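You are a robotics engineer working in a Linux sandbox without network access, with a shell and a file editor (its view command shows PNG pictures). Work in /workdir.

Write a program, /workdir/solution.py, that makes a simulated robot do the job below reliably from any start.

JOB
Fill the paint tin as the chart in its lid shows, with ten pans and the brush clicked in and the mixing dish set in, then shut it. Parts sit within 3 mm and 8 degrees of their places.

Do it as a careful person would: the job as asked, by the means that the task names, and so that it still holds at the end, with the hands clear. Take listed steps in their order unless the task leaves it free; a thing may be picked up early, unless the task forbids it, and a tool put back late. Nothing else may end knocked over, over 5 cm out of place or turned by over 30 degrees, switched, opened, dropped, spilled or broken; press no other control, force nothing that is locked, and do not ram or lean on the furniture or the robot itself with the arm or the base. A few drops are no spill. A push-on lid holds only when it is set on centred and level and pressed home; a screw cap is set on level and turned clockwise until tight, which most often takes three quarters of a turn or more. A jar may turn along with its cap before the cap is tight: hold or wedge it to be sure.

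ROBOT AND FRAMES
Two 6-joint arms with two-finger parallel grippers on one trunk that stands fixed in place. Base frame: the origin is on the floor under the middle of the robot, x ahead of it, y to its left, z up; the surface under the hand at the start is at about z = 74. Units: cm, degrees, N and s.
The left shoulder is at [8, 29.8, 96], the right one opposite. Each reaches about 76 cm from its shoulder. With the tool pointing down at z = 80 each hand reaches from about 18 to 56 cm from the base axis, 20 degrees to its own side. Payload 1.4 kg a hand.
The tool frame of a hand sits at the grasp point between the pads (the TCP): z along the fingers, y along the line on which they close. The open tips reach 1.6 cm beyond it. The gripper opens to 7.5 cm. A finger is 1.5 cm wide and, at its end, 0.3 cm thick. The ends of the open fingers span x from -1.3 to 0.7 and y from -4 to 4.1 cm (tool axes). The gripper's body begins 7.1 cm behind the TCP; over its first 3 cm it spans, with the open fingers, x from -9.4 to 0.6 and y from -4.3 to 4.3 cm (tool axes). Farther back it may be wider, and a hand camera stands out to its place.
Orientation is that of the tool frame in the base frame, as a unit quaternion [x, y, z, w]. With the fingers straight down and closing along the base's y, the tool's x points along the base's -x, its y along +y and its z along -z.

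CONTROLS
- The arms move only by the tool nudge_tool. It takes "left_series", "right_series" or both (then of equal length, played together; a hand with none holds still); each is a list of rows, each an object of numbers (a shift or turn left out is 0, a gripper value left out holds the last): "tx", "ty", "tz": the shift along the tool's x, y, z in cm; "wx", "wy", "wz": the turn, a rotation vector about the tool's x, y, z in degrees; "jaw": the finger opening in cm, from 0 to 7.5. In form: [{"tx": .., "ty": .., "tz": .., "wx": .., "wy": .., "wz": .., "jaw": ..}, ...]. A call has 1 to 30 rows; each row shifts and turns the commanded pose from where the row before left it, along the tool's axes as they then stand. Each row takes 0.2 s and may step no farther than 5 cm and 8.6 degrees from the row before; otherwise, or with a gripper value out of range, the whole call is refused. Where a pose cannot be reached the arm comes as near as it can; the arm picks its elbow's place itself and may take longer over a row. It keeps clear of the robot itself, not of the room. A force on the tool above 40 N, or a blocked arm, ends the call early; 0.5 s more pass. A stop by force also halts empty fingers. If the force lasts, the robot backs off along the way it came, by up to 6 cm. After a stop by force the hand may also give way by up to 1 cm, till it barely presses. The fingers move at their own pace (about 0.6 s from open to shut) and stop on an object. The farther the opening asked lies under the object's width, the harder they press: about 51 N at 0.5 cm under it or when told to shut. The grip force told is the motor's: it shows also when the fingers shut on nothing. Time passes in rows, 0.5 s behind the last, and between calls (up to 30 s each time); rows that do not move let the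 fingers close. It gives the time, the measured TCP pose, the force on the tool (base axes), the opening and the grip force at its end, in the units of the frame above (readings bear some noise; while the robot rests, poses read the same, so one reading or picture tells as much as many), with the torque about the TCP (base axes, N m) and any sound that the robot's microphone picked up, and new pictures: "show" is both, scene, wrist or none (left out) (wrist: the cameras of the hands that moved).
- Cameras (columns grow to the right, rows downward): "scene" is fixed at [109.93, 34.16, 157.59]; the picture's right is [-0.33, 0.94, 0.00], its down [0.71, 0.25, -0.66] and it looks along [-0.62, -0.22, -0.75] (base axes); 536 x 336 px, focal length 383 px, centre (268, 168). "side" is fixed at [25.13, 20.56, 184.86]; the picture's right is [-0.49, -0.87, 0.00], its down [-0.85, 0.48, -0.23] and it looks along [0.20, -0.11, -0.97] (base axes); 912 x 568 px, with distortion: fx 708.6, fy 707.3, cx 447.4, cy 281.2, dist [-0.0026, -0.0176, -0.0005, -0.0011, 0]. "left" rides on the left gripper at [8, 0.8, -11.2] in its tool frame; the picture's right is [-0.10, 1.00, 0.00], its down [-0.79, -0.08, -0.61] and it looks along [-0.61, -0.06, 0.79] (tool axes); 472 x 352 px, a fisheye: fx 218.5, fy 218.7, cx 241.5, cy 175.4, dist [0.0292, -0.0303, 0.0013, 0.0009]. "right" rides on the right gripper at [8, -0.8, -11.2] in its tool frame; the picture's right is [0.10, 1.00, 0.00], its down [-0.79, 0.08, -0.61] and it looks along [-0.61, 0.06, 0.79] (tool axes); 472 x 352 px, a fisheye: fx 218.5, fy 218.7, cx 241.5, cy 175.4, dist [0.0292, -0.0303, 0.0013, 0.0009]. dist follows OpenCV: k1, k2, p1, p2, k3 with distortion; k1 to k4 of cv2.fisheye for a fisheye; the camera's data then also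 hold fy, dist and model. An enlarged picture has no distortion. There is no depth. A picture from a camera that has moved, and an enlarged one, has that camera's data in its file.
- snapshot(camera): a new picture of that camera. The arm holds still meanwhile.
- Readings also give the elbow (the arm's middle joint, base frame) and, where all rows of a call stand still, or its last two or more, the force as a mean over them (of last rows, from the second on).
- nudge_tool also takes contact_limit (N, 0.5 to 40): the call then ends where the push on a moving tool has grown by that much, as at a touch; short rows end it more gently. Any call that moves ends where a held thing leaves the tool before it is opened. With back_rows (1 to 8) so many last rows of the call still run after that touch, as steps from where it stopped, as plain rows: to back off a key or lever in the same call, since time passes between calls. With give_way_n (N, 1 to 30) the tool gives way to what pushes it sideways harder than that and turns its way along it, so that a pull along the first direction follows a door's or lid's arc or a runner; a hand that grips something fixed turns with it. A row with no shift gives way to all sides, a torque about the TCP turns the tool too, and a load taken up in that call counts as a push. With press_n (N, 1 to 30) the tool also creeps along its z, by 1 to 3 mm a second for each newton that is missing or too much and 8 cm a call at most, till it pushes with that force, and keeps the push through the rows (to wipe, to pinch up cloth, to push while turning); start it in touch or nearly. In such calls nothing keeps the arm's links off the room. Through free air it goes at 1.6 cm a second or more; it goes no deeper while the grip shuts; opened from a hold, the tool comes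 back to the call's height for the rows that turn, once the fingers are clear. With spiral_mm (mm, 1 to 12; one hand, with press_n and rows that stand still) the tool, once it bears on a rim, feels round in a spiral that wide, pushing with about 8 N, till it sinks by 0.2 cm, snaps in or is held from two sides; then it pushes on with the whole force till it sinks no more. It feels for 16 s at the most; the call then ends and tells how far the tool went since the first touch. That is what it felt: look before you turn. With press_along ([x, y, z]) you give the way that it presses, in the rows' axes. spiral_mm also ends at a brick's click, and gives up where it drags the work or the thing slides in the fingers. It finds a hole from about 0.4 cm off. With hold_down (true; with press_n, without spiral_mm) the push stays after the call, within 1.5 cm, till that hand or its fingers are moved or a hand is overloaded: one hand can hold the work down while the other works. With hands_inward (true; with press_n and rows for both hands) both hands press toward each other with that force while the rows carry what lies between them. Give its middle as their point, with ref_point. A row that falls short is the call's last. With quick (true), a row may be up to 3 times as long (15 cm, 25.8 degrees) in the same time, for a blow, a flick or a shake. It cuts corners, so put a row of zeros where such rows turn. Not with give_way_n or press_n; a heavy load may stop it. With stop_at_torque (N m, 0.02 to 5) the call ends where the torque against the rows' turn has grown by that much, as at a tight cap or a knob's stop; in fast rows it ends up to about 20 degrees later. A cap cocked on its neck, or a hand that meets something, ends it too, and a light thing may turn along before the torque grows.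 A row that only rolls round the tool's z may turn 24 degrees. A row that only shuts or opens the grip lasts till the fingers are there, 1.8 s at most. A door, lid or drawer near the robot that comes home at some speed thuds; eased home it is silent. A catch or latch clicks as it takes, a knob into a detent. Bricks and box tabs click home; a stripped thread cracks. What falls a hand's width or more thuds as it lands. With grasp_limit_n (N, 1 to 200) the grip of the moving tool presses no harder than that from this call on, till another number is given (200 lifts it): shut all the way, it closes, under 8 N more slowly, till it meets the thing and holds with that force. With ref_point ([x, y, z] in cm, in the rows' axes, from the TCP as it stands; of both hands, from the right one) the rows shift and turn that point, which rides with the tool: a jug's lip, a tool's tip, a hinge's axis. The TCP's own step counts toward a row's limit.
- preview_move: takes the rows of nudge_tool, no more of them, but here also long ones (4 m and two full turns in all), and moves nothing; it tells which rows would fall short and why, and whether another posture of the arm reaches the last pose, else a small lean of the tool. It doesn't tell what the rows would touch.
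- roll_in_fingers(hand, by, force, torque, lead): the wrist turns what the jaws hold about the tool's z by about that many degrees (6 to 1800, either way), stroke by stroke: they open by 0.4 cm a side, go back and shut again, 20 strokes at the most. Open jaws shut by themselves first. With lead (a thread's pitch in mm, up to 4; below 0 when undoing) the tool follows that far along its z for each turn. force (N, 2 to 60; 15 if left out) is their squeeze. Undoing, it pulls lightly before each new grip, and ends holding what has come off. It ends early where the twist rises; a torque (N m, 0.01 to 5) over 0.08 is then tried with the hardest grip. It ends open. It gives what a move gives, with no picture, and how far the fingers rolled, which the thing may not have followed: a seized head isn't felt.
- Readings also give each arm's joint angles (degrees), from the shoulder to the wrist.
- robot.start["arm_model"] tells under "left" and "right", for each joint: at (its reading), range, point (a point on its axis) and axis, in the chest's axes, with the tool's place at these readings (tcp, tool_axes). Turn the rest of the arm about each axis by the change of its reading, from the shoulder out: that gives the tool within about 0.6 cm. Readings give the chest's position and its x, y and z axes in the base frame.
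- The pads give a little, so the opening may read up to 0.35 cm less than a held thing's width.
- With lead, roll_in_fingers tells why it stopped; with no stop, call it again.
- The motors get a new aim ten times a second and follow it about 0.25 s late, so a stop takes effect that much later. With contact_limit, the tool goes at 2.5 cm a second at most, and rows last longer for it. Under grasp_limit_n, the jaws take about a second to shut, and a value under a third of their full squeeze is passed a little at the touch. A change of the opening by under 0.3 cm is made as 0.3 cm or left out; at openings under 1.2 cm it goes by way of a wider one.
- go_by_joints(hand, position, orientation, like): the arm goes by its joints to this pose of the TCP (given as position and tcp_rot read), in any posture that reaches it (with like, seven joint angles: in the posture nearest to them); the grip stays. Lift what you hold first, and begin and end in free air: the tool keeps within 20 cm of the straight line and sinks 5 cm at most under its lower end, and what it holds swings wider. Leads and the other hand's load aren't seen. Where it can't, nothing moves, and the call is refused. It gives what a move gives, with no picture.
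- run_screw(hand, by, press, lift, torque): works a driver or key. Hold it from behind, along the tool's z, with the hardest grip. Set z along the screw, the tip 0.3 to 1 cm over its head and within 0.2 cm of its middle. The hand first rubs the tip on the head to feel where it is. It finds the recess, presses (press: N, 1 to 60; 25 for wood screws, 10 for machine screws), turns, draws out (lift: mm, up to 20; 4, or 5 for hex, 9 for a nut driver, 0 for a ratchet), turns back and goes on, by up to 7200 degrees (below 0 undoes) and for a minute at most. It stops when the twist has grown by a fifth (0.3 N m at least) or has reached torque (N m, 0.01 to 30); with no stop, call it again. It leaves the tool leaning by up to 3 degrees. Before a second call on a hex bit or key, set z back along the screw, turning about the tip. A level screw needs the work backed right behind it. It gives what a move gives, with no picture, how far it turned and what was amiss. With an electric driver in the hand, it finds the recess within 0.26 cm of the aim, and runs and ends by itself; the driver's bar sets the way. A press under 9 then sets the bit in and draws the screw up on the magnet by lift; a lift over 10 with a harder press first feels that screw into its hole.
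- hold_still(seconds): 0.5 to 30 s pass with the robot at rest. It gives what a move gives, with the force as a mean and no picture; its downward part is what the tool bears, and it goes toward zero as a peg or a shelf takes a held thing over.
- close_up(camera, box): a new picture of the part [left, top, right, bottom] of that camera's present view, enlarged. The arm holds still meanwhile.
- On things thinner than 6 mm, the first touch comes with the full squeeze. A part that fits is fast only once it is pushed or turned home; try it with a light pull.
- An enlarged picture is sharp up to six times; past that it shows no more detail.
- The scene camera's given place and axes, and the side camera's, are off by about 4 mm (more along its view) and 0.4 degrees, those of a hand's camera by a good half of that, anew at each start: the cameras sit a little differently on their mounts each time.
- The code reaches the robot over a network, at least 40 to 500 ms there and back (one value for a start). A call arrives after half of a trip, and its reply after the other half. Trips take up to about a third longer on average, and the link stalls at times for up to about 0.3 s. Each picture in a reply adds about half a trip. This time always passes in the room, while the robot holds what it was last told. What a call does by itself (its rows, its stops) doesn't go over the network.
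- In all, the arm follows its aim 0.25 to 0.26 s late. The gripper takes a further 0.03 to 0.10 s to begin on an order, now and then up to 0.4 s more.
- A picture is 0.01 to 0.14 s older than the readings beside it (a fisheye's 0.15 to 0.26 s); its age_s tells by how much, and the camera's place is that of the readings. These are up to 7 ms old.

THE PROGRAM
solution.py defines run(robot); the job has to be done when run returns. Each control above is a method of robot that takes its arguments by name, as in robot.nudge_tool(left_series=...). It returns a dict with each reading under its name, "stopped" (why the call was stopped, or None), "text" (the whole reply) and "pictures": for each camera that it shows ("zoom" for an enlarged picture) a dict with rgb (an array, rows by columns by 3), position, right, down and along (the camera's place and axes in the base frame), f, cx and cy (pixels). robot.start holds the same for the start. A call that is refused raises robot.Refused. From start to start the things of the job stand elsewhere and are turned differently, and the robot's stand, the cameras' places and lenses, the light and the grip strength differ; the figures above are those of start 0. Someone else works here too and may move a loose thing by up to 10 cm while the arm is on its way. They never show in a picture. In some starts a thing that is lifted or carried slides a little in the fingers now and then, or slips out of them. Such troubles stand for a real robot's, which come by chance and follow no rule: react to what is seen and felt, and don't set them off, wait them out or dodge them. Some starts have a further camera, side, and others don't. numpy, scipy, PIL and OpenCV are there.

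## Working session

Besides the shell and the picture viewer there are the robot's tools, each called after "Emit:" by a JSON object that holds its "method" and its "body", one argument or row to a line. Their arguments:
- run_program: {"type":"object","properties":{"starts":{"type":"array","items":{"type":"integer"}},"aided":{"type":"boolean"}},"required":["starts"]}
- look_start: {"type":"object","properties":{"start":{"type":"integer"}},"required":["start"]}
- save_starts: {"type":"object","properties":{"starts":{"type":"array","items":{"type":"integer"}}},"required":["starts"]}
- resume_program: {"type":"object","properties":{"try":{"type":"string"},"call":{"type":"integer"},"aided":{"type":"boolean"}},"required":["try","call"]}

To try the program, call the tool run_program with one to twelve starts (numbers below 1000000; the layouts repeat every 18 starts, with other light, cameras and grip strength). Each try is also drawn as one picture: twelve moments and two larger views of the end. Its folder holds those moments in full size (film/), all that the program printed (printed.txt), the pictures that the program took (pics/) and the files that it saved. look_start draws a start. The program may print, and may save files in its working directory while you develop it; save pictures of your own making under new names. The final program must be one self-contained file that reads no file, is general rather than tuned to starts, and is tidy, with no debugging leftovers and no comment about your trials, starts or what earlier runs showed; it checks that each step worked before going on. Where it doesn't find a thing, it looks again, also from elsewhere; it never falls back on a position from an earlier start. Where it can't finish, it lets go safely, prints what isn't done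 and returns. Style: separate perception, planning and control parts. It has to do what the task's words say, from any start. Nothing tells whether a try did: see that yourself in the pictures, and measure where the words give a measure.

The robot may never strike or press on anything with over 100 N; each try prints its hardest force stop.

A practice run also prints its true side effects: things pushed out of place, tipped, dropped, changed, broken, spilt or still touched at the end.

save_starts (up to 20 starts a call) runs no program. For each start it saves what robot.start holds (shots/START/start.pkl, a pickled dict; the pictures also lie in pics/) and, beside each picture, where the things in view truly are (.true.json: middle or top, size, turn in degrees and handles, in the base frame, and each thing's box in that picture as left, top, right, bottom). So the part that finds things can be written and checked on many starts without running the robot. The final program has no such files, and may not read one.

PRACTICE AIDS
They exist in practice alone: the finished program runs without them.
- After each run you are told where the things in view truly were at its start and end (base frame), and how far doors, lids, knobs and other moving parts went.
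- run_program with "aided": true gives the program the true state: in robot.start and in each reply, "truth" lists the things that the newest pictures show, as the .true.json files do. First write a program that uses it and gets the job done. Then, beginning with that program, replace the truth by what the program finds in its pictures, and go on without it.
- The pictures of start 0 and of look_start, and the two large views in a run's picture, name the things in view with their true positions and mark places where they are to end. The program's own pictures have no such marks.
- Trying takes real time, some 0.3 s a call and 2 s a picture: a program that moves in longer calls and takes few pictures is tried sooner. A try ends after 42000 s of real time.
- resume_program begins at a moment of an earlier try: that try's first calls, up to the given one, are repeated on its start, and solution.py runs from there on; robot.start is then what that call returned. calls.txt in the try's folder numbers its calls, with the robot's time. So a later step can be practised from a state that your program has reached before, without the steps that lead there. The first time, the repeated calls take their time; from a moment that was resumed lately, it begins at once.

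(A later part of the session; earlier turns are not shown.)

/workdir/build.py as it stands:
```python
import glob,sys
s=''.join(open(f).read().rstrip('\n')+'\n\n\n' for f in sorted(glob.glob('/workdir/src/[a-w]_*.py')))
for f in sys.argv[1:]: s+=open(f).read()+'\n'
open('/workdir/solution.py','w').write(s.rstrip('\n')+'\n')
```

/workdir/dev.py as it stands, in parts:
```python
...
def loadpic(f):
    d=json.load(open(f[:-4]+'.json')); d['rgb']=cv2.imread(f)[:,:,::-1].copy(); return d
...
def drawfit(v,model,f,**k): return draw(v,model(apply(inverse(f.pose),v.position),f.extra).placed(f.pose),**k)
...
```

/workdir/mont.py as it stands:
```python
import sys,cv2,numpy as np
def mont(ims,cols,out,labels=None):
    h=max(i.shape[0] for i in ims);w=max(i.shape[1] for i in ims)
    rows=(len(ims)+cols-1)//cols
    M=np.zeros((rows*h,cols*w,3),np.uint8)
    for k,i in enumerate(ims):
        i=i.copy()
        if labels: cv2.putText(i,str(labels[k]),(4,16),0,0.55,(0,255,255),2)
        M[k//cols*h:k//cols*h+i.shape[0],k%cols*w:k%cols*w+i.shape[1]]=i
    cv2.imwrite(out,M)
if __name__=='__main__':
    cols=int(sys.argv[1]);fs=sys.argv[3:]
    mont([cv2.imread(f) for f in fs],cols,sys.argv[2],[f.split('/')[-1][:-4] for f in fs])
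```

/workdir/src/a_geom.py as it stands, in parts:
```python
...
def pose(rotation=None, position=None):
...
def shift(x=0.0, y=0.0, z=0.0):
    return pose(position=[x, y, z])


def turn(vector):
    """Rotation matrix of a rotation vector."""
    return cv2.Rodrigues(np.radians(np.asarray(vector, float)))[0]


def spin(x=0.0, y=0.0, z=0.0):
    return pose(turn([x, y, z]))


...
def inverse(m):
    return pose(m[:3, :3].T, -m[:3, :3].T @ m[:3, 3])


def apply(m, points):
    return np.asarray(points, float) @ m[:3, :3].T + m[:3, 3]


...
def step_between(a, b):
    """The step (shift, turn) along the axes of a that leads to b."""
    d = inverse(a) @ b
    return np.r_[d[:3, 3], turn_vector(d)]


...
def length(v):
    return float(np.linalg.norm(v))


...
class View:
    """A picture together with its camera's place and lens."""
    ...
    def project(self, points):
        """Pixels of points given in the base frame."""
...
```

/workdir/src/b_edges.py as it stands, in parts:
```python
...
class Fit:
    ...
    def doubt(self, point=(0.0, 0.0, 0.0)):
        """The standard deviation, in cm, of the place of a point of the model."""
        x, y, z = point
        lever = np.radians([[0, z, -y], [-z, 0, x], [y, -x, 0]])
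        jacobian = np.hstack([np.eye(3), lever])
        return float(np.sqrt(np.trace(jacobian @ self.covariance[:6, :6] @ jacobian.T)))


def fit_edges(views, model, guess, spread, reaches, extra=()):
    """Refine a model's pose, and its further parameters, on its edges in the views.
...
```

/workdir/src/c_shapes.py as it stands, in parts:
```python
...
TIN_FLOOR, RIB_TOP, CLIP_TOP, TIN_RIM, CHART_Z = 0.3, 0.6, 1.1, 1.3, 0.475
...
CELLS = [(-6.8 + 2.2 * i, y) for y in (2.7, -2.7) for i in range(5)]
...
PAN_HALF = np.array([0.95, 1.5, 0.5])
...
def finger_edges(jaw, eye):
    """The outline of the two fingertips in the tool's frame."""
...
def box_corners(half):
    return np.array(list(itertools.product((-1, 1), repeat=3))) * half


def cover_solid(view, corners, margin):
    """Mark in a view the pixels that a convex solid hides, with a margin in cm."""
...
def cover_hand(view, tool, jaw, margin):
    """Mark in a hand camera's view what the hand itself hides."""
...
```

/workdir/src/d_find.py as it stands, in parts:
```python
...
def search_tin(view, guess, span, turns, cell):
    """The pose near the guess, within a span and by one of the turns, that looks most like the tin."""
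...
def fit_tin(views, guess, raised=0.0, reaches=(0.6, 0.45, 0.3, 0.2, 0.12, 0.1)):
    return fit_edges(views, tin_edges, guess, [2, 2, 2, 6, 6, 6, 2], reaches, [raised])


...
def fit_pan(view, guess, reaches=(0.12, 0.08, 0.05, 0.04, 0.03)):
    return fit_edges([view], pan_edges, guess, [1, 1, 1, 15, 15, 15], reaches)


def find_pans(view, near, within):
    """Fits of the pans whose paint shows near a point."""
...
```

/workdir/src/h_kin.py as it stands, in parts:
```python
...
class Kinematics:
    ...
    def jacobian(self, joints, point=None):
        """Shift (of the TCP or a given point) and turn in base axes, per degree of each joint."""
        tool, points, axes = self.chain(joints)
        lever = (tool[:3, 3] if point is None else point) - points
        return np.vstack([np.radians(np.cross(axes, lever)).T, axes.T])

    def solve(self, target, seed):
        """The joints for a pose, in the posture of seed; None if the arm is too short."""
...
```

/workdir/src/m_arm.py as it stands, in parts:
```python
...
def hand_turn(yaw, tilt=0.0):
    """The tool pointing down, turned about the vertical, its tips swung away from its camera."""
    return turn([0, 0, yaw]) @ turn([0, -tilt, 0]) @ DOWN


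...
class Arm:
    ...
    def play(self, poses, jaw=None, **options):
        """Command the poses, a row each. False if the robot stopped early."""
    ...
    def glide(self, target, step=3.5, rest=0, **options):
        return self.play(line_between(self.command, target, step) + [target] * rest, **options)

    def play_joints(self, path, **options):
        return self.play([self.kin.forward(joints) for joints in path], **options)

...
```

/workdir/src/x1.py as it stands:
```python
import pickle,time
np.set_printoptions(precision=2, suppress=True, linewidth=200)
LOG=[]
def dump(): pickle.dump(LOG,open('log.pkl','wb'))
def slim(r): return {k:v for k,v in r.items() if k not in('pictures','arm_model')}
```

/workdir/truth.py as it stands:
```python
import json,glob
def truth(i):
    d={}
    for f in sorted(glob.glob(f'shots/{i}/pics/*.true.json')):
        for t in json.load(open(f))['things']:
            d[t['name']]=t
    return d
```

```bash
cd /workdir && cat > src/n_hand.py <<'E'
# =============================================================================
# Control: an arm with its camera and fingers
# =============================================================================


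class Hand(Arm):
    """An arm that also takes pictures, each placed where the arm's readings put its camera."""

    def __init__(self, robot, hand):
        super().__init__(robot, hand)
        self.lens = View(robot.start["pictures"][hand])
        self.given_mount = self.mount = inverse(self.tool) @ self.lens.pose

    def _view(self, picture):
        view = View(picture)
        self.tool = view.pose @ inverse(self.given_mount)
        view.pose = self.tool @ self.mount
        cover_hand(view, self.tool, self.jaw, 0.12)
        return view

    def look(self):
        return self._view(self.robot.snapshot(camera=self.hand)["pictures"][self.hand])

    def zoom(self, point, half):
        """An enlarged picture of what lies within half (cm) of a point."""
        self.lens.pose = self.tool @ self.mount
        return self._view(close_up(self.robot, self.hand, self.lens, point, half))

    def calibrate(self):
        """Find the camera's place on the hand from a picture of the fingers."""
        self.play([self.command] * 4, jaw=3.4, show="wrist")
        self.given_mount = self.mount = inverse(self.tool) @ View(self.reply["pictures"][self.hand]).pose
        view = self.zoom(apply(self.tool, [0, 0, 0.5]), 3.6)
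        view.cover[:] = 0
        fit = fit_edges([view], lambda eye, _: finger_edges(self.jaw, eye), self.tool,
                        [0.3, 0.3, 0.3, 0.01, 0.01, 0.01], (0.35, 0.25, 0.15, 0.08, 0.05, 0.04))
        print('finger',fit.share,fit.count,step_between(self.tool,fit.pose),self.given_mount[:3,3],(inverse(fit.pose) @ view.pose)[:3,3])
        if fit.share > 0.6:
            self.mount = inverse(fit.pose) @ view.pose


def close_up(robot, camera, lens, point, half):
    """The enlarged picture of a square round a point, kept inside the camera's picture."""
    reach = np.clip(half * lens.focal[0] / length(point - lens.position), 8, lens.size.min() / 2 - 1)
    middle = np.clip(lens.project(point), reach, lens.size - reach)
    box = [int(round(v)) for v in (*(middle - reach), *(middle + reach))]
    return robot.close_up(camera=camera, box=box)["pictures"]["zoom"]
E
cat > e.py <<'E'
PLAY=np.array([.4,1.15,.65,.8,.8,.6])
def land(a,T,rise,lag,n=8,jaw=None,**opt):
    q=a.kin.solve(T,a.joints)
    up=a.kin.solve(shift(z=rise)@T,q)-q
    way=np.where(up<0,-1.,1.); way[[0,4,5]]=1,1,1; way[2]=-1
    J=a.kin.jacobian(q)
    if J[:3,0]@J[:3,4]>0: way[4]=-1
    lead=way*np.maximum(up*way,2*PLAY+.7)
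    lead[1]=up[1]-2*PLAY[1]
    end=q-way*PLAY+lag
    quick=np.array([2,1,2,1,2,2])
    a.play_joints([end+lead]*3+[end+lead*np.clip(1-t*quick,0,1) for t in np.arange(1,n+1)/n]+[end],jaw=jaw,**opt)
    return a.joints-q
def run(robot):
    a=Hand(robot,'left')
    tr={t['name']:t for t in robot.start['truth']}
    t=tr['paint tin']; tin=pose(turn([0,0,t['yaw']]),np.array(t['centre'])-[0,0,.6])
    a.glide(pose(hand_turn(0,10),[30,30,84]),jaw=3.4,rest=1); a.calibrate()
    t=tr['red paint pan']; P=pose(turn([0,0,t['yaw']+180]),t['centre'])
    G=pose(hand_turn(0,10),[0,0,0.05])@shift(z=-1.6)
    a.glide(shift(z=5)@P@G,jaw=4.8,rest=1)
    def see(P,half):
        v=a.zoom(P[:3,3],half); fs=find_pans(v,P[:3,3],3)
        f=min(fs,key=lambda f:length(f.pose[:3,3]-P[:3,3])); Q=f.pose
        if Q[:3,0]@P[:3,0]<0: Q=Q@spin(z=180)
        return Q,f
    P,f=see(P,4.5); print('pan',P[:3,3],f.share)
    lag=np.zeros(6)
    for k in range(5):
        dq=land(a,P@G,2,lag); 
        P,f=see(P,3); e=step_between(P,a.tool@inverse(G)); print('land',dq,'err',e,f.share,P[:3,3])
        if abs(e[2])<.12 and abs(e[0])<.2 and abs(e[1])<.5: break
        lag-=dq*.8
    a.play([a.command],jaw=0); print(a.reply['text'])
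    a.glide(shift(z=5)@a.command,rest=1)
    P,f=see(a.tool@inverse(G),2.6); H=inverse(a.tool)@P; print('held',step_between(inverse(G),H),f.share)
    cell=shift(*CELLS[2],TIN_FLOOR+.5)
    if (tin@cell)[:3,0]@np.array([1,-.7,0])<0: cell=cell@spin(z=180)
    a.glide(shift(z=4)@tin@cell@inverse(H),rest=1)
    v=a.look(); g=search_tin(v,tin,3,(-6,-3,0,3,6),.2); f=fit_tin([v],g); tin=f.pose; print('tin',f.share,f.count,f.doubt(cell[:3,3]),tin[:3,3])
    def measure(tag,zoom=True):
        nonlocal tin,H
        v=a.look(); cover_solid(v,apply(a.tool@H,box_corners(PAN_HALF)),.1)
        f=fit_tin([v],tin); tin=f.pose
        if zoom:
            z=a.zoom((a.tool@H)[:3,3],2.6); p=fit_pan(z,a.tool@H); H=inverse(a.tool)@p.pose
        print(tag,'rel',step_between(tin@cell,a.tool@H),'tin',round(f.share,2),f.count,round(f.doubt(cell[:3,3]),3),tin[:3,3],'H',step_between(inverse(G),H),'F',a.force,[l for l in a.reply['text'].split('\n') if 'ound' in l])
    lag=np.zeros(6)
    for k in range(3):
        dq=land(a,tin@cell@shift(z=1.2)@inverse(H),2,lag); lag-=.7*dq; print(dq); measure('hover',k==2)
    for off in ([0,0],[0,0],[.15,0],[-.15,0],[0,.15],[0,-.15],[.3,0],[0,.3]):
        dq=land(a,tin@cell@shift(*off,-.2)@inverse(H),2.5,lag); print(off,dq); measure('in')
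    dq=land(a,tin@cell@shift(0,0,-.2)@inverse(H),2.5,lag); measure('in')
    for k in range(6):
        a.glide(shift(z=-1)@a.command,step=.4,rest=2); measure('press'); print(a.reply['text'][-200:])
    a.play([a.command],jaw=3.6); a.glide(shift(z=14)@a.command,step=1.5); a.look()
E
python3 build.py src/x1.py e.py
```

```text
(no output)
```

Emit:
{"method": "run_program", "body": {
  "starts": [9],
  "aided": true
}}

```text
start 9: the program crashed; ended at 27 s after 16 calls; force stops 0; side effects: wc red is still touched; picture: runs/008_start9/film.png
truly, at the start (base frame, cm): paint tin middle [52.9, 8.9, 75.4], turned 91.0 degrees; mixing dish middle [39.7, 35.2, 75.3], turned 6.0 degrees; yellow paint pan middle [64.1, 15.9, 75.3], turned -16.0 degrees; orange paint pan middle [60.0, -9.3, 75.3], turned 17.0 degrees; red paint pan middle [51.3, 40.2, 75.3], turned -154.0 degrees; pink paint pan middle [42.1, -5.8, 75.3], turned 121.0 degrees; purple paint pan middle [53.2, 45.4, 75.3], turned 10.0 degrees; blue paint pan middle [42.6, -20.1, 75.3], turned -93.0 degrees; teal paint pan middle [59.7, -28.4, 75.3], turned 67.0 degrees; green paint pan middle [58.3, 20.8, 75.3], turned 96.0 degrees; brown paint pan middle [62.5, -22.9, 75.3], turned 54.0 degrees; black paint pan middle [66.3, 32.8, 75.3], turned -140.0 degrees; pocket brush middle [62.7, 41.8, 75.8], turned -89.0 degrees; white paint pan middle [48.3, -23.4, 75.3], turned -90.0 degrees; paint tin lid middle [41.1, 8.7, 75.4], turned to 180.0 degrees (shut 0.0, open 180.0); grey paint pan middle [54.8, 29.8, 75.3], turned -79.0 degrees
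truly, at the end (base frame, cm): paint tin middle [52.9, 8.9, 75.4], turned 91.0 degrees; mixing dish middle [39.7, 35.2, 75.3], turned 6.0 degrees; yellow paint pan middle [64.1, 15.9, 75.3], turned -16.0 degrees; orange paint pan middle [60.0, -9.3, 75.3], turned 17.0 degrees; red paint pan middle [50.2, 40.0, 77.6], turned -154.0 degrees; pink paint pan middle [42.1, -5.8, 75.3], turned 121.0 degrees; purple paint pan middle [53.2, 45.4, 75.3], turned 10.0 degrees; blue paint pan middle [42.6, -20.1, 75.3], turned -93.0 degrees; teal paint pan middle [59.7, -28.4, 75.3], turned 67.0 degrees; green paint pan middle [58.3, 20.8, 75.3], turned 96.0 degrees; brown paint pan middle [62.5, -22.9, 75.3], turned 54.0 degrees; black paint pan middle [66.3, 32.8, 75.3], turned -140.0 degrees; pocket brush middle [62.7, 41.8, 75.8], turned -89.0 degrees; grey paint pan middle [54.8, 29.8, 75.3], turned -79.0 degrees; brush rest middle [62.7, 42.6, 75.4], turned -89.0 degrees; white paint pan middle [48.3, -23.4, 75.3], turned -90.0 degrees
truly, parts that move: paint tin lid turns from 0 (shut) to 180 (open) degrees: 180 at the start, 180 to 180 on the way, 180 at the end
finger 0.7878787878787878 52 [ 0.   -0.17  0.11 -0.   -0.    0.  ] [  7.93   0.79 -11.14] [  7.92   0.96 -11.25]
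pan [51.28 40.91 75.51] 1.0
land [-0.03  0.15  0.31 -0.06 -0.28  0.28] err [-0.02  0.29 -0.26  0.    0.55  0.44] 0.9153846153846154 [51.22 40.51 75.49]
land [-0.19 -0.48  0.51 -0.85  0.08 -0.08] err [ 0.27  0.14  0.17 -0.05 -0.91  0.14] 0.9615384615384616 [51.26 40.51 75.49]
land [ 0.22 -0.1  -0.34  0.66 -0.15  0.05] err [-0.06 -0.22  0.19  0.03  0.23 -0.07] 0.9461538461538461 [51.24 40.53 75.51]
land [ 0.03  0.01 -0.21 -0.08 -0.07 -0.07] err [ 0.11 -0.07 -0.07 -0.3  -0.18 -0.27] 0.9538461538461539 [51.18 40.51 75.41]
clock: 24.6
left_position: [51.02, 40.3, 76.93]
left_tcp_rot: [-0.216, 0.97, 0.045, 0.102]
left_contact_force: [-6.4, -1.8, 2.4]
left_mean force: [-4.4, -1.68, 2.33]
left_moment: [0.05, -0.04, 0.04]
left_grip_width: 2.89
left_gripper_force: 54.9
left_joint angles: [-12.2, 51.9, 0.0, 77.6, 38.8, 95.3, 12.4]
left_elbow: [28.3, 34.8, 112.29]
right_position: [30.31, -38.76, 95.72]
right_tcp_rot: [0.007, 1.0, 0.001, -0.008]
right_contact_force: [-0.7, 1.2, 0.1]
right_mean force: [-0.01, 0.18, -0.13]
right_moment: [0.0, 0.01, 0.02]
right_grip_width: 7.51
right_gripper_force: 0.1
right_joint angles: [-17.0, 7.3, 0.0, 102.2, 71.5, 90.1, -16.3]
right_elbow: [11.09, -31.59, 122.2]
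left joints allow a turn about the tool's z of: [130.0, -110.0]
chest position: [-0.0, -0.01, 96.01]
chest axes: [[1.0, 0.0, 0.0], [0.0, 1.0, 0.0], [0.0, 0.0, 1.0]]
Traceback (most recent call last):
  File "solution.py", line 797, in run
    P,f=see(a.tool@inverse(G),2.6); H=inverse(a.tool)@P; print('held',step_between(inverse(G),H),f.share)
        ~~~^^^^^^^^^^^^^^^^^^^^^^^
  File "solution.py", line 785, in see
    f=min(fs,key=lambda f:length(f.pose[:3,3]-P[:3,3])); Q=f.pose
ValueError: min() iterable argument is empty
```

```bash
cd /workdir && python3 mont.py 3 v/m.png $(ls runs/008_start9/pics/*zoom.png | tail -6); ls runs/008_start9/pics
```

```text
000_left.json
000_left.png
000_right.json
000_right.png
000_scene.json
000_scene.png
000_side.json
000_side.png
002_left.json
002_left.png
003_zoom.json
003_zoom.png
006_zoom.json
006_zoom.png
008_zoom.json
008_zoom.png
011_zoom.json
011_zoom.png
013_zoom.json
013_zoom.png
016_zoom.json
016_zoom.png
019_zoom.json
019_zoom.png
```

View /workdir/v/m.png

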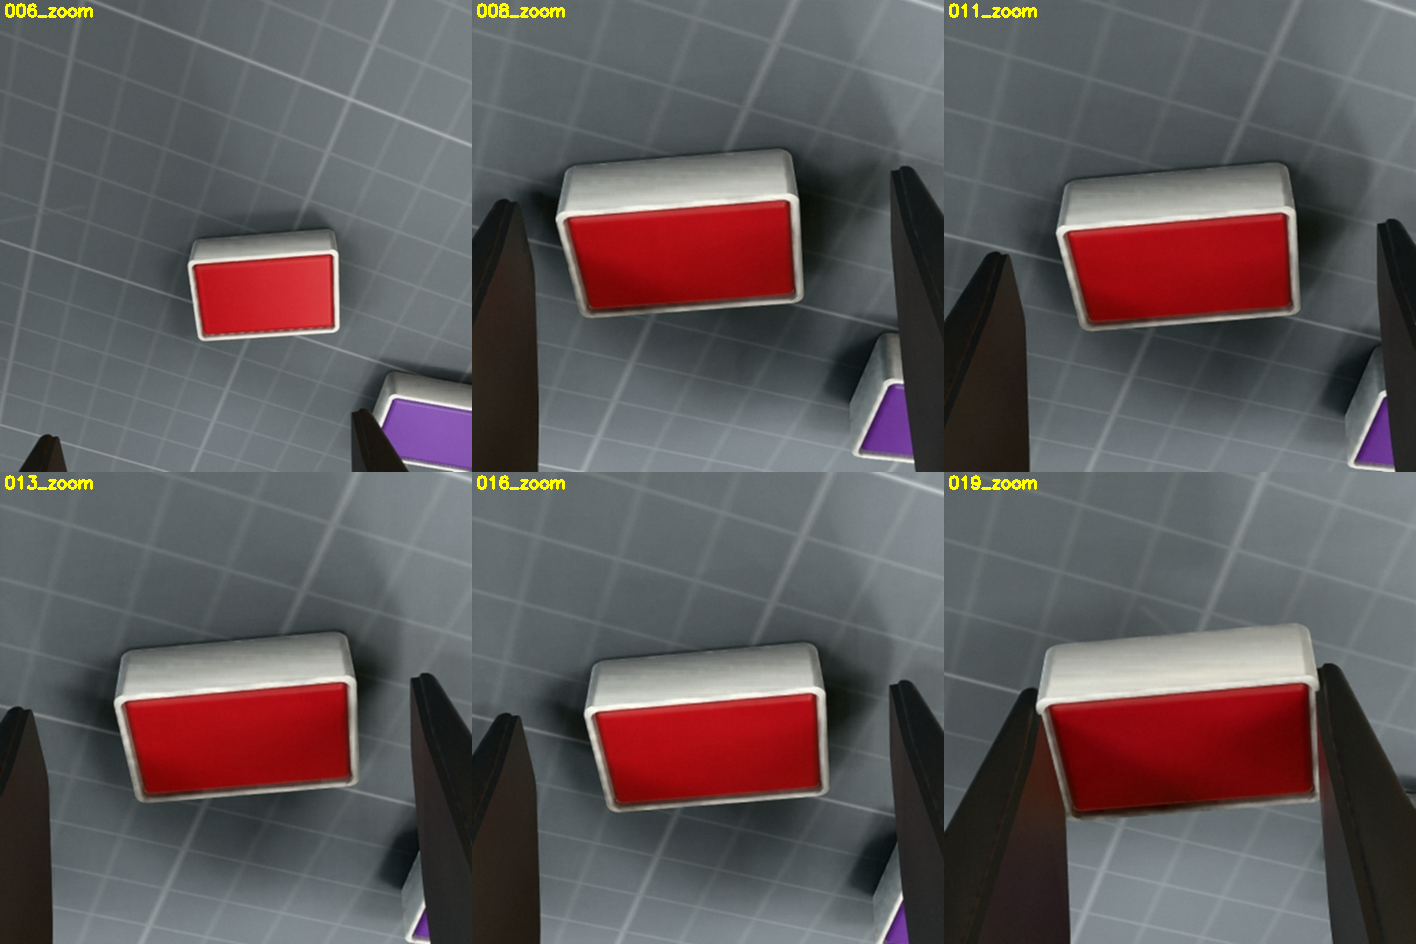

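```bash
cd /workdir && python3 - <<'E'
s=open('e.py').read()
s=s.replace("P,f=see(a.tool@inverse(G),2.6); H=inverse(a.tool)@P;","v=a.zoom((a.tool@inverse(G))[:3,3],2.6); f=fit_pan(v,a.tool@inverse(G),(.4,.3,.2,.12,.08,.05,.04,.03)); H=inverse(a.tool)@f.pose;")
s=s.replace("a.play([a.command],jaw=0); print(a.reply['text'])","a.play([a.command],jaw=0)").replace("; print(a.reply['text'][-200:])","; print(a.reply['text'].split('chest axes')[1][50:],[k for k in a.reply if not k.startswith(('left','right'))])")
open('e.py','w').write(s)
E
python3 build.py src/x1.py e.py
```

```text
(no output)
```

Emit:
{"method": "run_program", "body": {
  "starts": [9],
  "aided": true
}}

```text
start 9: the program ran to its end; ended at 113 s after 75 calls; force stops 0; side effects: none; picture: runs/009_start9/film.png
truly, at the start (base frame, cm): paint tin middle [52.9, 8.9, 75.4], turned 91.0 degrees; mixing dish middle [39.7, 35.2, 75.3], turned 6.0 degrees; yellow paint pan middle [64.1, 15.9, 75.3], turned -16.0 degrees; orange paint pan middle [60.0, -9.3, 75.3], turned 17.0 degrees; red paint pan middle [51.3, 40.2, 75.3], turned -154.0 degrees; pink paint pan middle [42.1, -5.8, 75.3], turned 121.0 degrees; purple paint pan middle [53.2, 45.4, 75.3], turned 10.0 degrees; blue paint pan middle [42.6, -20.1, 75.3], turned -93.0 degrees; teal paint pan middle [59.7, -28.4, 75.3], turned 67.0 degrees; green paint pan middle [58.3, 20.8, 75.3], turned 96.0 degrees; brown paint pan middle [62.5, -22.9, 75.3], turned 54.0 degrees; black paint pan middle [66.3, 32.8, 75.3], turned -140.0 degrees; pocket brush middle [62.7, 41.8, 75.8], turned -89.0 degrees; white paint pan middle [48.3, -23.4, 75.3], turned -90.0 degrees; paint tin lid middle [41.1, 8.7, 75.4], turned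 to 180.0 degrees (shut 0.0, open 180.0); grey paint pan middle [54.8, 29.8, 75.3], turned -79.0 degrees
truly, at the end (base frame, cm): paint tin middle [53.0, 8.8, 75.4], turned 91.0 degrees; mixing dish middle [39.7, 35.2, 75.3], turned 6.0 degrees; yellow paint pan middle [64.2, 15.9, 75.3], turned -16.0 degrees; orange paint pan middle [60.0, -9.3, 75.3], turned 17.0 degrees; red paint pan middle [49.6, 4.9, 76.0], turned 85.0 degrees; pink paint pan middle [42.1, -5.8, 75.3], turned 121.0 degrees; purple paint pan middle [53.2, 45.4, 75.3], turned 10.0 degrees; blue paint pan middle [42.6, -20.1, 75.3], turned -93.0 degrees; teal paint pan middle [59.8, -28.4, 75.3], turned 67.0 degrees; green paint pan middle [58.3, 20.8, 75.3], turned 96.0 degrees; brown paint pan middle [62.6, -22.9, 75.3], turned 54.0 degrees; black paint pan middle [66.4, 32.8, 75.3], turned -140.0 degrees; pocket brush middle [62.7, 41.8, 75.8], turned -89.0 degrees; grey work mat middle [55.1, 6.5, 74.4], turned -89.0 degrees; paint tin lid middle [41.2, 8.6, 75.4], turned to 180.0 degrees (shut 0.0, open 180.0); grey paint pan middle [54.8, 29.8, 75.3], turned -79.0 degrees
truly, parts that move: paint tin lid turns from 0 (shut) to 180 (open) degrees: 180 at the start, 180 to 180 on the way, 180 at the end
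5  0.2   0.14  0.44 -5.21  0.82] tin 1.0 309 0.016 [53.1   8.34 75.37] H [-0.2  -0.    0.01  2.19 -0.29  1.83] F [-1.5  0.6  2.3] []
[0, 0.15] [-0.06  0.1  -0.64  0.32 -0.14  0.06]
in rel [-0.04  0.45 -0.06  7.91  2.34  6.72] tin 0.99 302 0.016 [53.11  8.28 75.4 ] H [-0.21  0.12  0.06 10.12  2.21  8.24] F [-3.5  1.6  0.8] []
[0, -0.15] [ 0.05 -1.39 -0.63  0.09 -0.14  0.01]
in rel [ 0.17  0.4   1.08 -2.32  2.21 -0.39] tin 0.98 318 0.015 [53.35  8.23 75.41] H [-0.36  0.14  0.24  6.47  5.14  7.85] F [ 2.7 -3.   0.1] []
[0.3, 0] [ 0.24 -0.28 -0.33  0.92  0.17  0.12]
in rel [0.17 0.19 0.52 3.95 2.08 1.33] tin 0.98 298 0.015 [53.13  8.31 75.33] H [-0.59  0.23  0.54 10.23  7.27  9.24] F [-7.8  2.6  2.4] []
[0, 0.3] [-0.17  0.23 -1.5   1.83 -0.41  0.16]
in rel [-0.52  0.25  0.66 -2.38  1.5  -1.5 ] tin 0.99 312 0.015 [53.23  8.29 75.26] H [-0.92  0.24  0.87  8.27  9.07  7.46] F [ 6.8 -2.5  6.5] []
in rel [ 0.13 -0.31  0.61 -0.68  3.    1.19] tin 0.99 295 0.017 [53.18  8.38 75.22] H [-0.95  0.29  0.77  8.43 12.38  8.48] F [-1.3  0.3  6.8] []
press rel [ 0.24 -0.14  0.47 -3.55  3.81 -2.22] tin 0.98 296 0.017 [53.2   8.35 75.17] H [-0.87  0.49  0.65  5.36 13.42  5.35] F [-0.6 -1.   9.3] []
0.0, 1.0]] ['stopped', 'text', 'clock', 'chest position', 'chest axes', 'truth', 'pictures']
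press rel [ 0.39 -0.21  0.34 -0.21  4.92  2.22] tin 0.99 300 0.018 [53.2   8.33 75.12] H [-0.74  0.44  0.47  9.07 14.6   9.54] F [-2.8  1.3 11.8] []
0.0, 1.0]] ['stopped', 'text', 'clock', 'chest position', 'chest axes', 'truth', 'pictures']
press rel [ 0.61 -0.3   0.07  2.35  6.97  6.17] tin 0.99 300 0.017 [53.2   8.33 75.04] H [-0.55  0.43  0.18 11.98 16.83 13.32] F [-5.1  2.3 13.7] []
0.0, 1.0]] ['stopped', 'text', 'clock', 'chest position', 'chest axes', 'truth', 'pictures']
press rel [ 0.56 -0.31  0.07 -0.44  9.03  2.82] tin 0.99 300 0.018 [53.19  8.32 74.98] H [-0.59  0.39  0.17  9.   19.35 10.3 ] F [-5.8  3.  17.8] []
0.0, 1.0]] ['stopped', 'text', 'clock', 'chest position', 'chest axes', 'truth', 'pictures']
press rel [ 0.53 -0.36  0.   -3.11 13.14 -0.79] tin 0.99 300 0.017 [53.22  8.25 74.91] H [-0.63  0.35  0.08  5.95 23.79  7.27] F [-4.3  2.6 19.9] []
0.0, 1.0]] ['stopped', 'text', 'clock', 'chest position', 'chest axes', 'truth', 'pictures']
press rel [ 0.51 -0.42 -0.07 -5.17 16.8  -3.61] tin 0.99 300 0.016 [53.22  8.24 74.84] H [-0.66  0.29  0.01  3.61 27.96  4.68] F [-8.8  5.3 22.5] []
0.0, 1.0]] ['stopped', 'text', 'clock', 'chest position', 'chest axes', 'truth', 'pictures']
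```

```bash
cd /workdir && cat runs/009_start9/printed.txt | head -32; ls runs/009_start9/pics/*.png | tr '\n' ' '; python3 mont.py 4 v/m.png $(ls runs/009_start9/pics/*zoom.png | tail -17 | head -12)
```

```text
finger 0.7878787878787878 52 [ 0.01 -0.16  0.11 -0.   -0.    0.  ] [  7.92   0.8  -11.15] [  7.92   0.97 -11.26]
pan [51.31 40.93 75.53] 1.0
land [-0.02  0.01  0.49 -0.29 -0.31  0.03] err [ 0.03  0.29 -0.2  -0.08  0.26  0.1 ] 0.9 [51.23 40.52 75.48]
land [-0.19 -0.51  0.56 -0.75  0.05 -0.01] err [ 0.21  0.12  0.14 -0.1  -0.71  0.28] 0.9692307692307692 [51.26 40.53 75.5 ]
land [ 0.23 -0.15 -0.08  0.62  0.22  0.05] err [-0.16 -0.08  0.15  0.26  0.31  0.02] 0.9461538461538461 [51.25 40.51 75.5 ]
land [-0.    0.05 -0.32 -0.34 -0.09  0.04] err [ 0.35 -0.12  0.09 -0.18 -0.7   0.16] 0.9307692307692308 [51.28 40.53 75.48]
land [-0.13  0.56  0.23  0.15 -0.04  0.08] err [-0.34  0.15 -0.55 -0.13  0.97  0.15] 0.9153846153846154 [51.26 40.5  75.51]
held [ 0.04  0.   -0.11  0.33  3.57 -0.05] 0.1566265060240964
tin 0.9696132596685083 351 0.016114537661033376 [53.25  8.26 75.35]
[-0.22  0.03  0.1  -0.32  0.03  0.09]
hover rel [-0.12  0.23  1.03  0.17 -0.07 -0.01] tin 1.0 321 0.015 [53.16  8.33 75.43] H [ 0.04  0.   -0.11  0.33  3.57 -0.05] F [-2.2 -0.2  1.4] []
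[-0.14  0.25 -0.23  0.36 -0.16 -0.28]
hover rel [-0.16 -0.06  1.07 -0.58  0.13 -0.04] tin 1.0 320 0.015 [53.17  8.33 75.45] H [ 0.04  0.   -0.11  0.33  3.57 -0.05] F [-0.9 -0.3  1.4] []
[ 0.03 -0.26  0.22  0.23  0.02 -0.07]
hover rel [-0.13 -0.03  1.3   0.07 -1.7   0.41] tin 1.0 322 0.015 [53.18  8.35 75.43] H [-0.03  0.09 -0.14  0.55  1.81  0.31] F [-3.3  0.9  0.9] []
[0, 0] [-0.03 -0.05 -0.38 -0.12 -0.25  0.21]
in rel [ 0.15  0.21 -0.23 -1.74 -2.56 -0.95] tin 1.0 308 0.016 [53.12  8.3  75.43] H [ 0.03  0.01 -0.21 -1.42 -0.23 -0.93] F [-0.8  0.   1.5] []
[0, 0] [-0.05 -0.19  0.47 -0.17 -0.1   0.26]
in rel [ 0.07 -0.2  -0.48  2.64 -1.67  2.28] tin 1.0 302 0.015 [53.08  8.28 75.5 ] H [ 0.23 -0.09 -0.37  1.47 -1.85  1.05] F [-4.3  2.   2.1] []
[0.15, 0] [ 0.06  0.43 -0.77  0.47 -0.12  0.31]
in rel [-0.14  0.05  0.03  0.08  6.32  0.42] tin 0.99 309 0.014 [53.12  8.26 75.46] H [-0.11 -0.02 -0.14  1.82  4.59  1.07] F [-2.2  0.6  1.2] []
[-0.15, 0] [ 0.01 -0.07 -0.2  -0.06 -0.08  0.07]
in rel [-0.15  0.2   0.14  0.44 -5.21  0.82] tin 1.0 309 0.016 [53.1   8.34 75.37] H [-0.2  -0.    0.01  2.19 -0.29  1.83] F [-1.5  0.6  2.3] []
[0, 0.15] [-0.06  0.1  -0.64  0.32 -0.14  0.06]
in rel [-0.04  0.45 -0.06  7.91  2.34  6.72] tin 0.99 302 0.016 [53.11  8.28 75.4 ] H [-0.21  0.12  0.06 10.12  2.21  8.24] F [-3.5  1.6  0.8] []
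[0, -0.15] [ 0.05 -1.39 -0.63  0.09 -0.14  0.01]
in rel [ 0.17  0.4   1.08 -2.32  2.21 -0.39] tin 0.98 318 0.015 [53.35  8.23 75.41] H [-0.36  0.14  0.24  6.47  5.14  7.85] F [ 2.7 -3.   0.1] []
[0.3, 0] [ 0.24 -0.28 -0.33  0.92  0.17  0.12]
in rel [0.17 0.19 0.52 3.95 2.08 1.33] tin 0.98 298 0.015 [53.13  8.31 75.33] H [-0.59  0.23  0.54 10.23  7.27  9.24] F [-7.8  2.6  2.4] []
[0, 0.3] [-0.17  0.23 -1.5   1.83 -0.41  0.16]
in rel [-0.52  0.25  0.66 -2.38  1.5  -1.5 ] tin 0.99 312 0.015 [53.23  8.29 75.26] H [-0.92  0.24  0.87  8.27  9.07  7.46] F [ 6.8 -2.5  6.5] []
in rel [ 0.13 -0.31  0.61 -0.68  3.    1.19] tin 0.99 295 0.017 [53.18  8.38 75.22] H [-0.95  0.29  0.77  8.43 12.38  8.48] F [-1.3  0.3  6.8] []
runs/009_start9/pics/000_left.png runs/009_start9/pics/000_right.png runs/009_start9/pics/000_scene.png runs/009_start9/pics/000_side.png runs/009_start9/pics/002_left.png runs/009_start9/pics/003_zoom.png runs/009_start9/pics/006_zoom.png runs/009_start9/pics/008_zoom.png runs/009_start9/pics/011_zoom.png runs/009_start9/pics/013_zoom.png runs/009_start9/pics/016_zoom.png runs/009_start9/pics/018_zoom.png runs/009_start9/pics/022_zoom.png runs/009_start9/pics/025_left.png runs/009_start9/pics/027_left.png runs/009_start9/pics/030_left.png runs/009_start9/pics/032_left.png runs/009_start9/pics/033_zoom.png runs/009_start9/pics/036_left.png runs/009_start9/pics/037_zoom.png runs/009_start9/pics/040_left.png runs/009_start9/pics/041_zoom.png runs/009_start9/pics/043_left.png runs/009_start9/pics/045_zoom.png runs/009_start9/pics/047_left.png runs/009_start9/pics/048_zoom.png runs/009_start9/pics/051_left.png runs/009_start9/pics/052_zoom.png runs/009_start9/pics/055_left.png runs/009_start9/pics/056_zoom.png runs/009_start9/pics/058_left.png runs/009_start9/pics/059_zoom.png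 runs/009_start9/pics/062_left.png runs/009_start9/pics/063_zoom.png runs/009_start9/pics/066_left.png runs/009_start9/pics/067_zoom.png runs/009_start9/pics/069_left.png runs/009_start9/pics/070_zoom.png runs/009_start9/pics/073_left.png runs/009_start9/pics/074_zoom.png runs/009_start9/pics/076_left.png runs/009_start9/pics/077_zoom.png runs/009_start9/pics/080_left.png runs/009_start9/pics/081_zoom.png runs/009_start9/pics/083_left.png runs/009_start9/pics/084_zoom.png runs/009_start9/pics/087_left.png runs/009_start9/pics/088_zoom.png runs/009_start9/pics/092_left.png 
```

View /workdir/v/m.png

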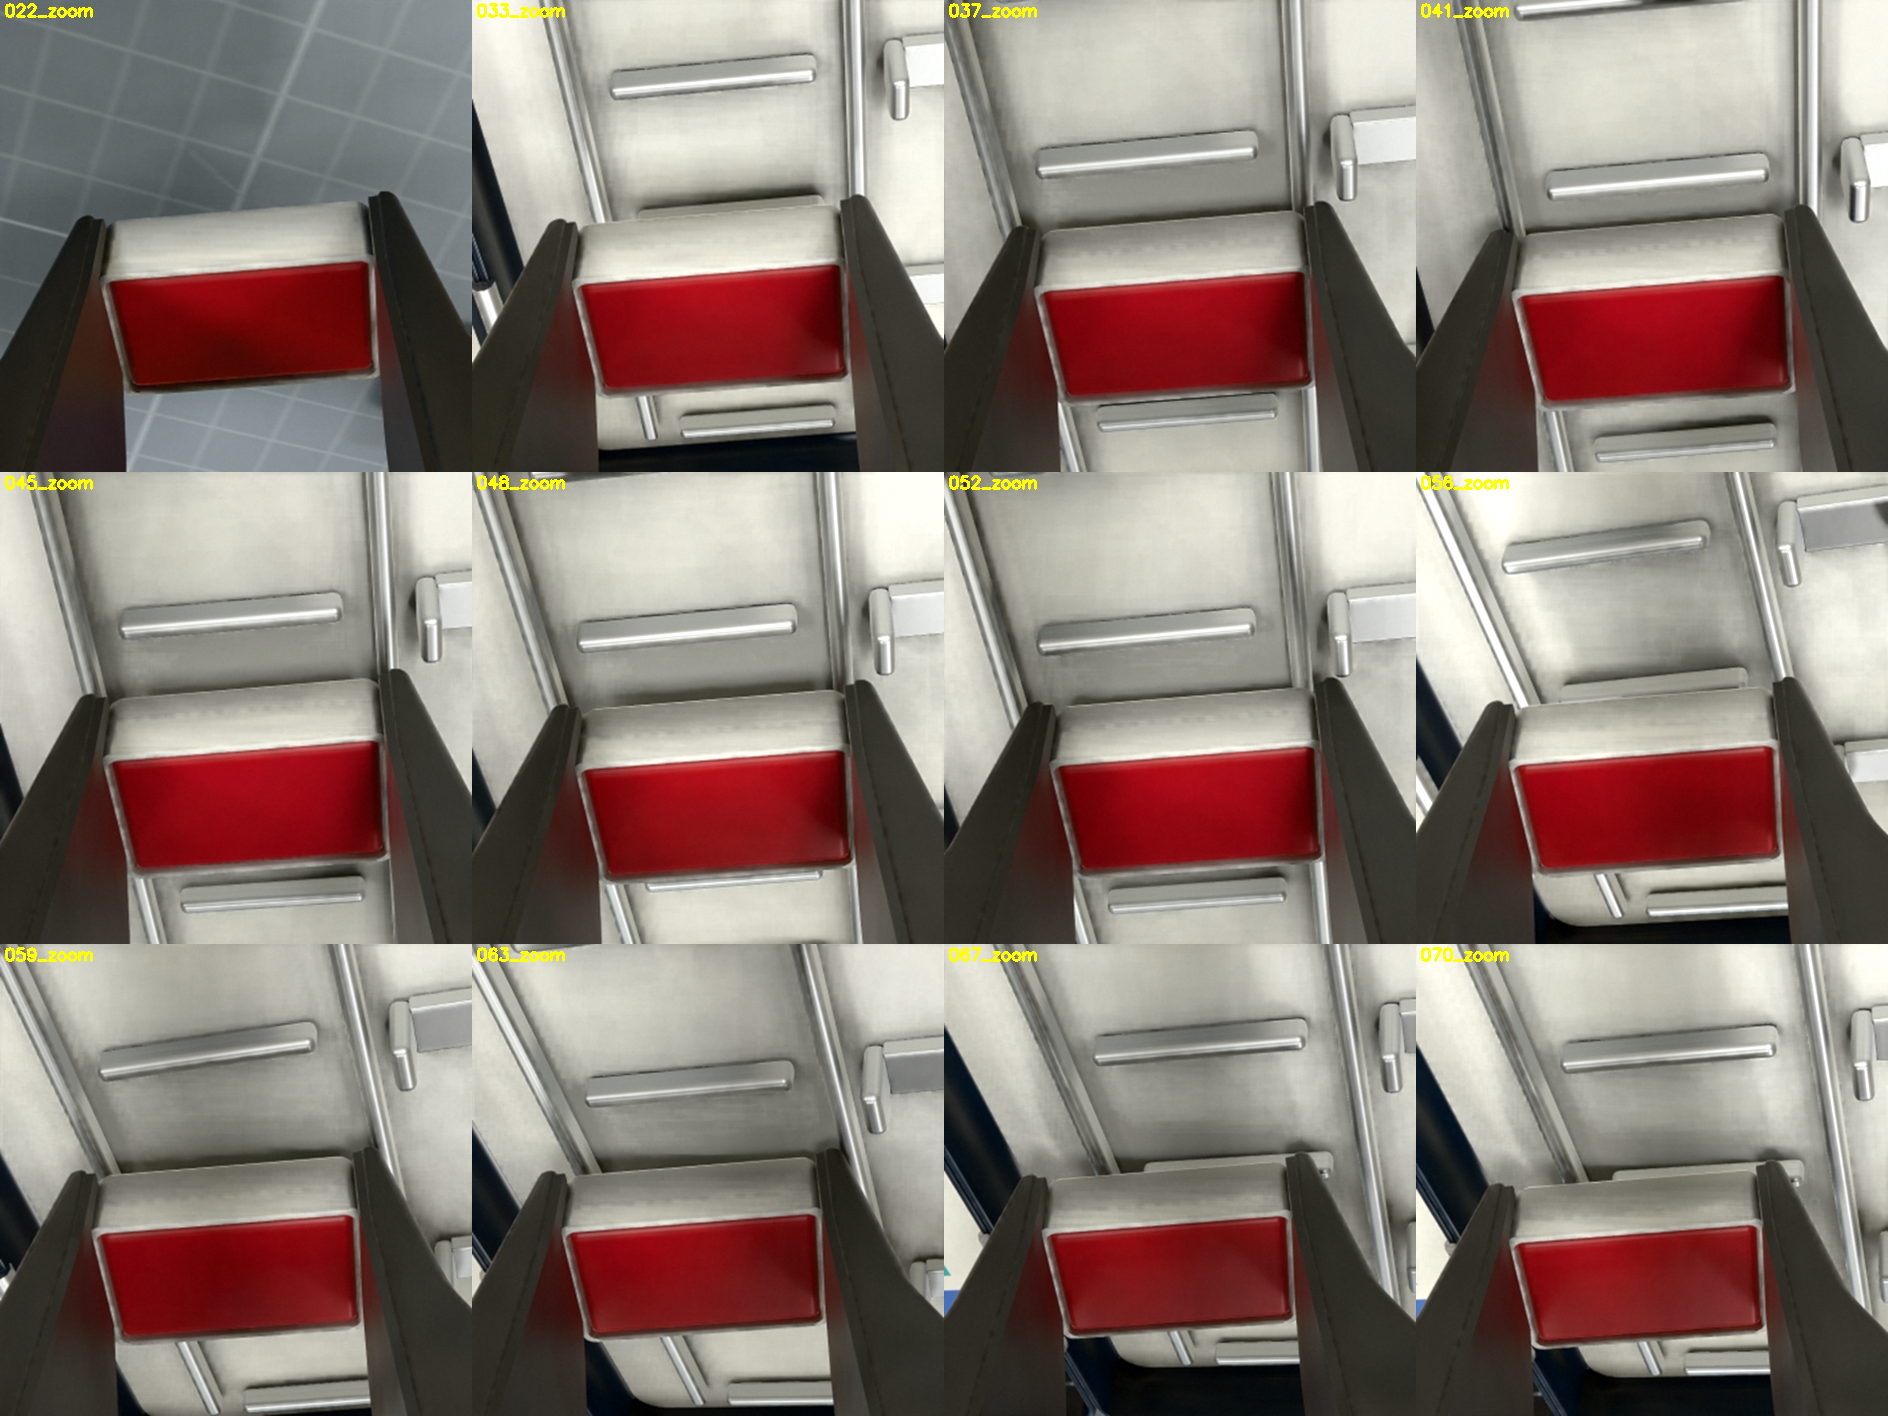

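```bash
cd /workdir && cat >> dev.py <<'E'
MOUNT=np.array([[-0.097, -0.7872, -0.609, 7.9408], [0.9953, -0.0768, -0.0592, 0.7652], [-0.0002, -0.6118, 0.791, -11.153], [0.0, 0.0, 0.0, 1.0]])
_u,_,_vt=np.linalg.svd(MOUNT[:3,:3]);MOUNT[:3,:3]=_u@_vt
def tint(v,im):
    m=cv2.resize(v.cover,im.shape[1::-1],interpolation=cv2.INTER_NEAREST)>0
    im=im.copy(); im[m]=(im[m]*.6+np.array([0,100,0])).astype(np.uint8); return im
E
cat > t10.py <<'E'
from dev import *
G=pose(hand_turn(0,10),[0,0,0.05])@shift(z=-1.6)
ims=[]
for n in (22,33,41,67):
    v=View(loadpic(f'runs/009_start9/pics/{n:03d}_zoom.png')); v.pose=MOUNT.copy(); v.pose[:3,3]=[7.92,.97,-11.26]
    cover_hand(v,np.eye(4),2.89,.12)
    f=fit_pan(v,inverse(G),(.4,.3,.2,.12,.08,.05,.04,.03)); print(f.share,step_between(inverse(G),f.pose))
    ims.append(tint(v,drawfit(v,pan_edges,f))[:,:,::-1])
mont(ims,2,'v/m.png')
E
python3 t10.py
```

```text
0.15853658536585366 [ 0.015  0.    -0.023 -0.23   2.118 -0.348]
0.17647058823529413 [-0.425  0.32   0.017  0.938  4.217  1.031]
0.41975308641975306 [  0.059  -0.028   0.187   1.006 -15.9     0.764]
0.16326530612244897 [-0.19  -0.268  0.444 -1.616 -9.266 -1.319]
```

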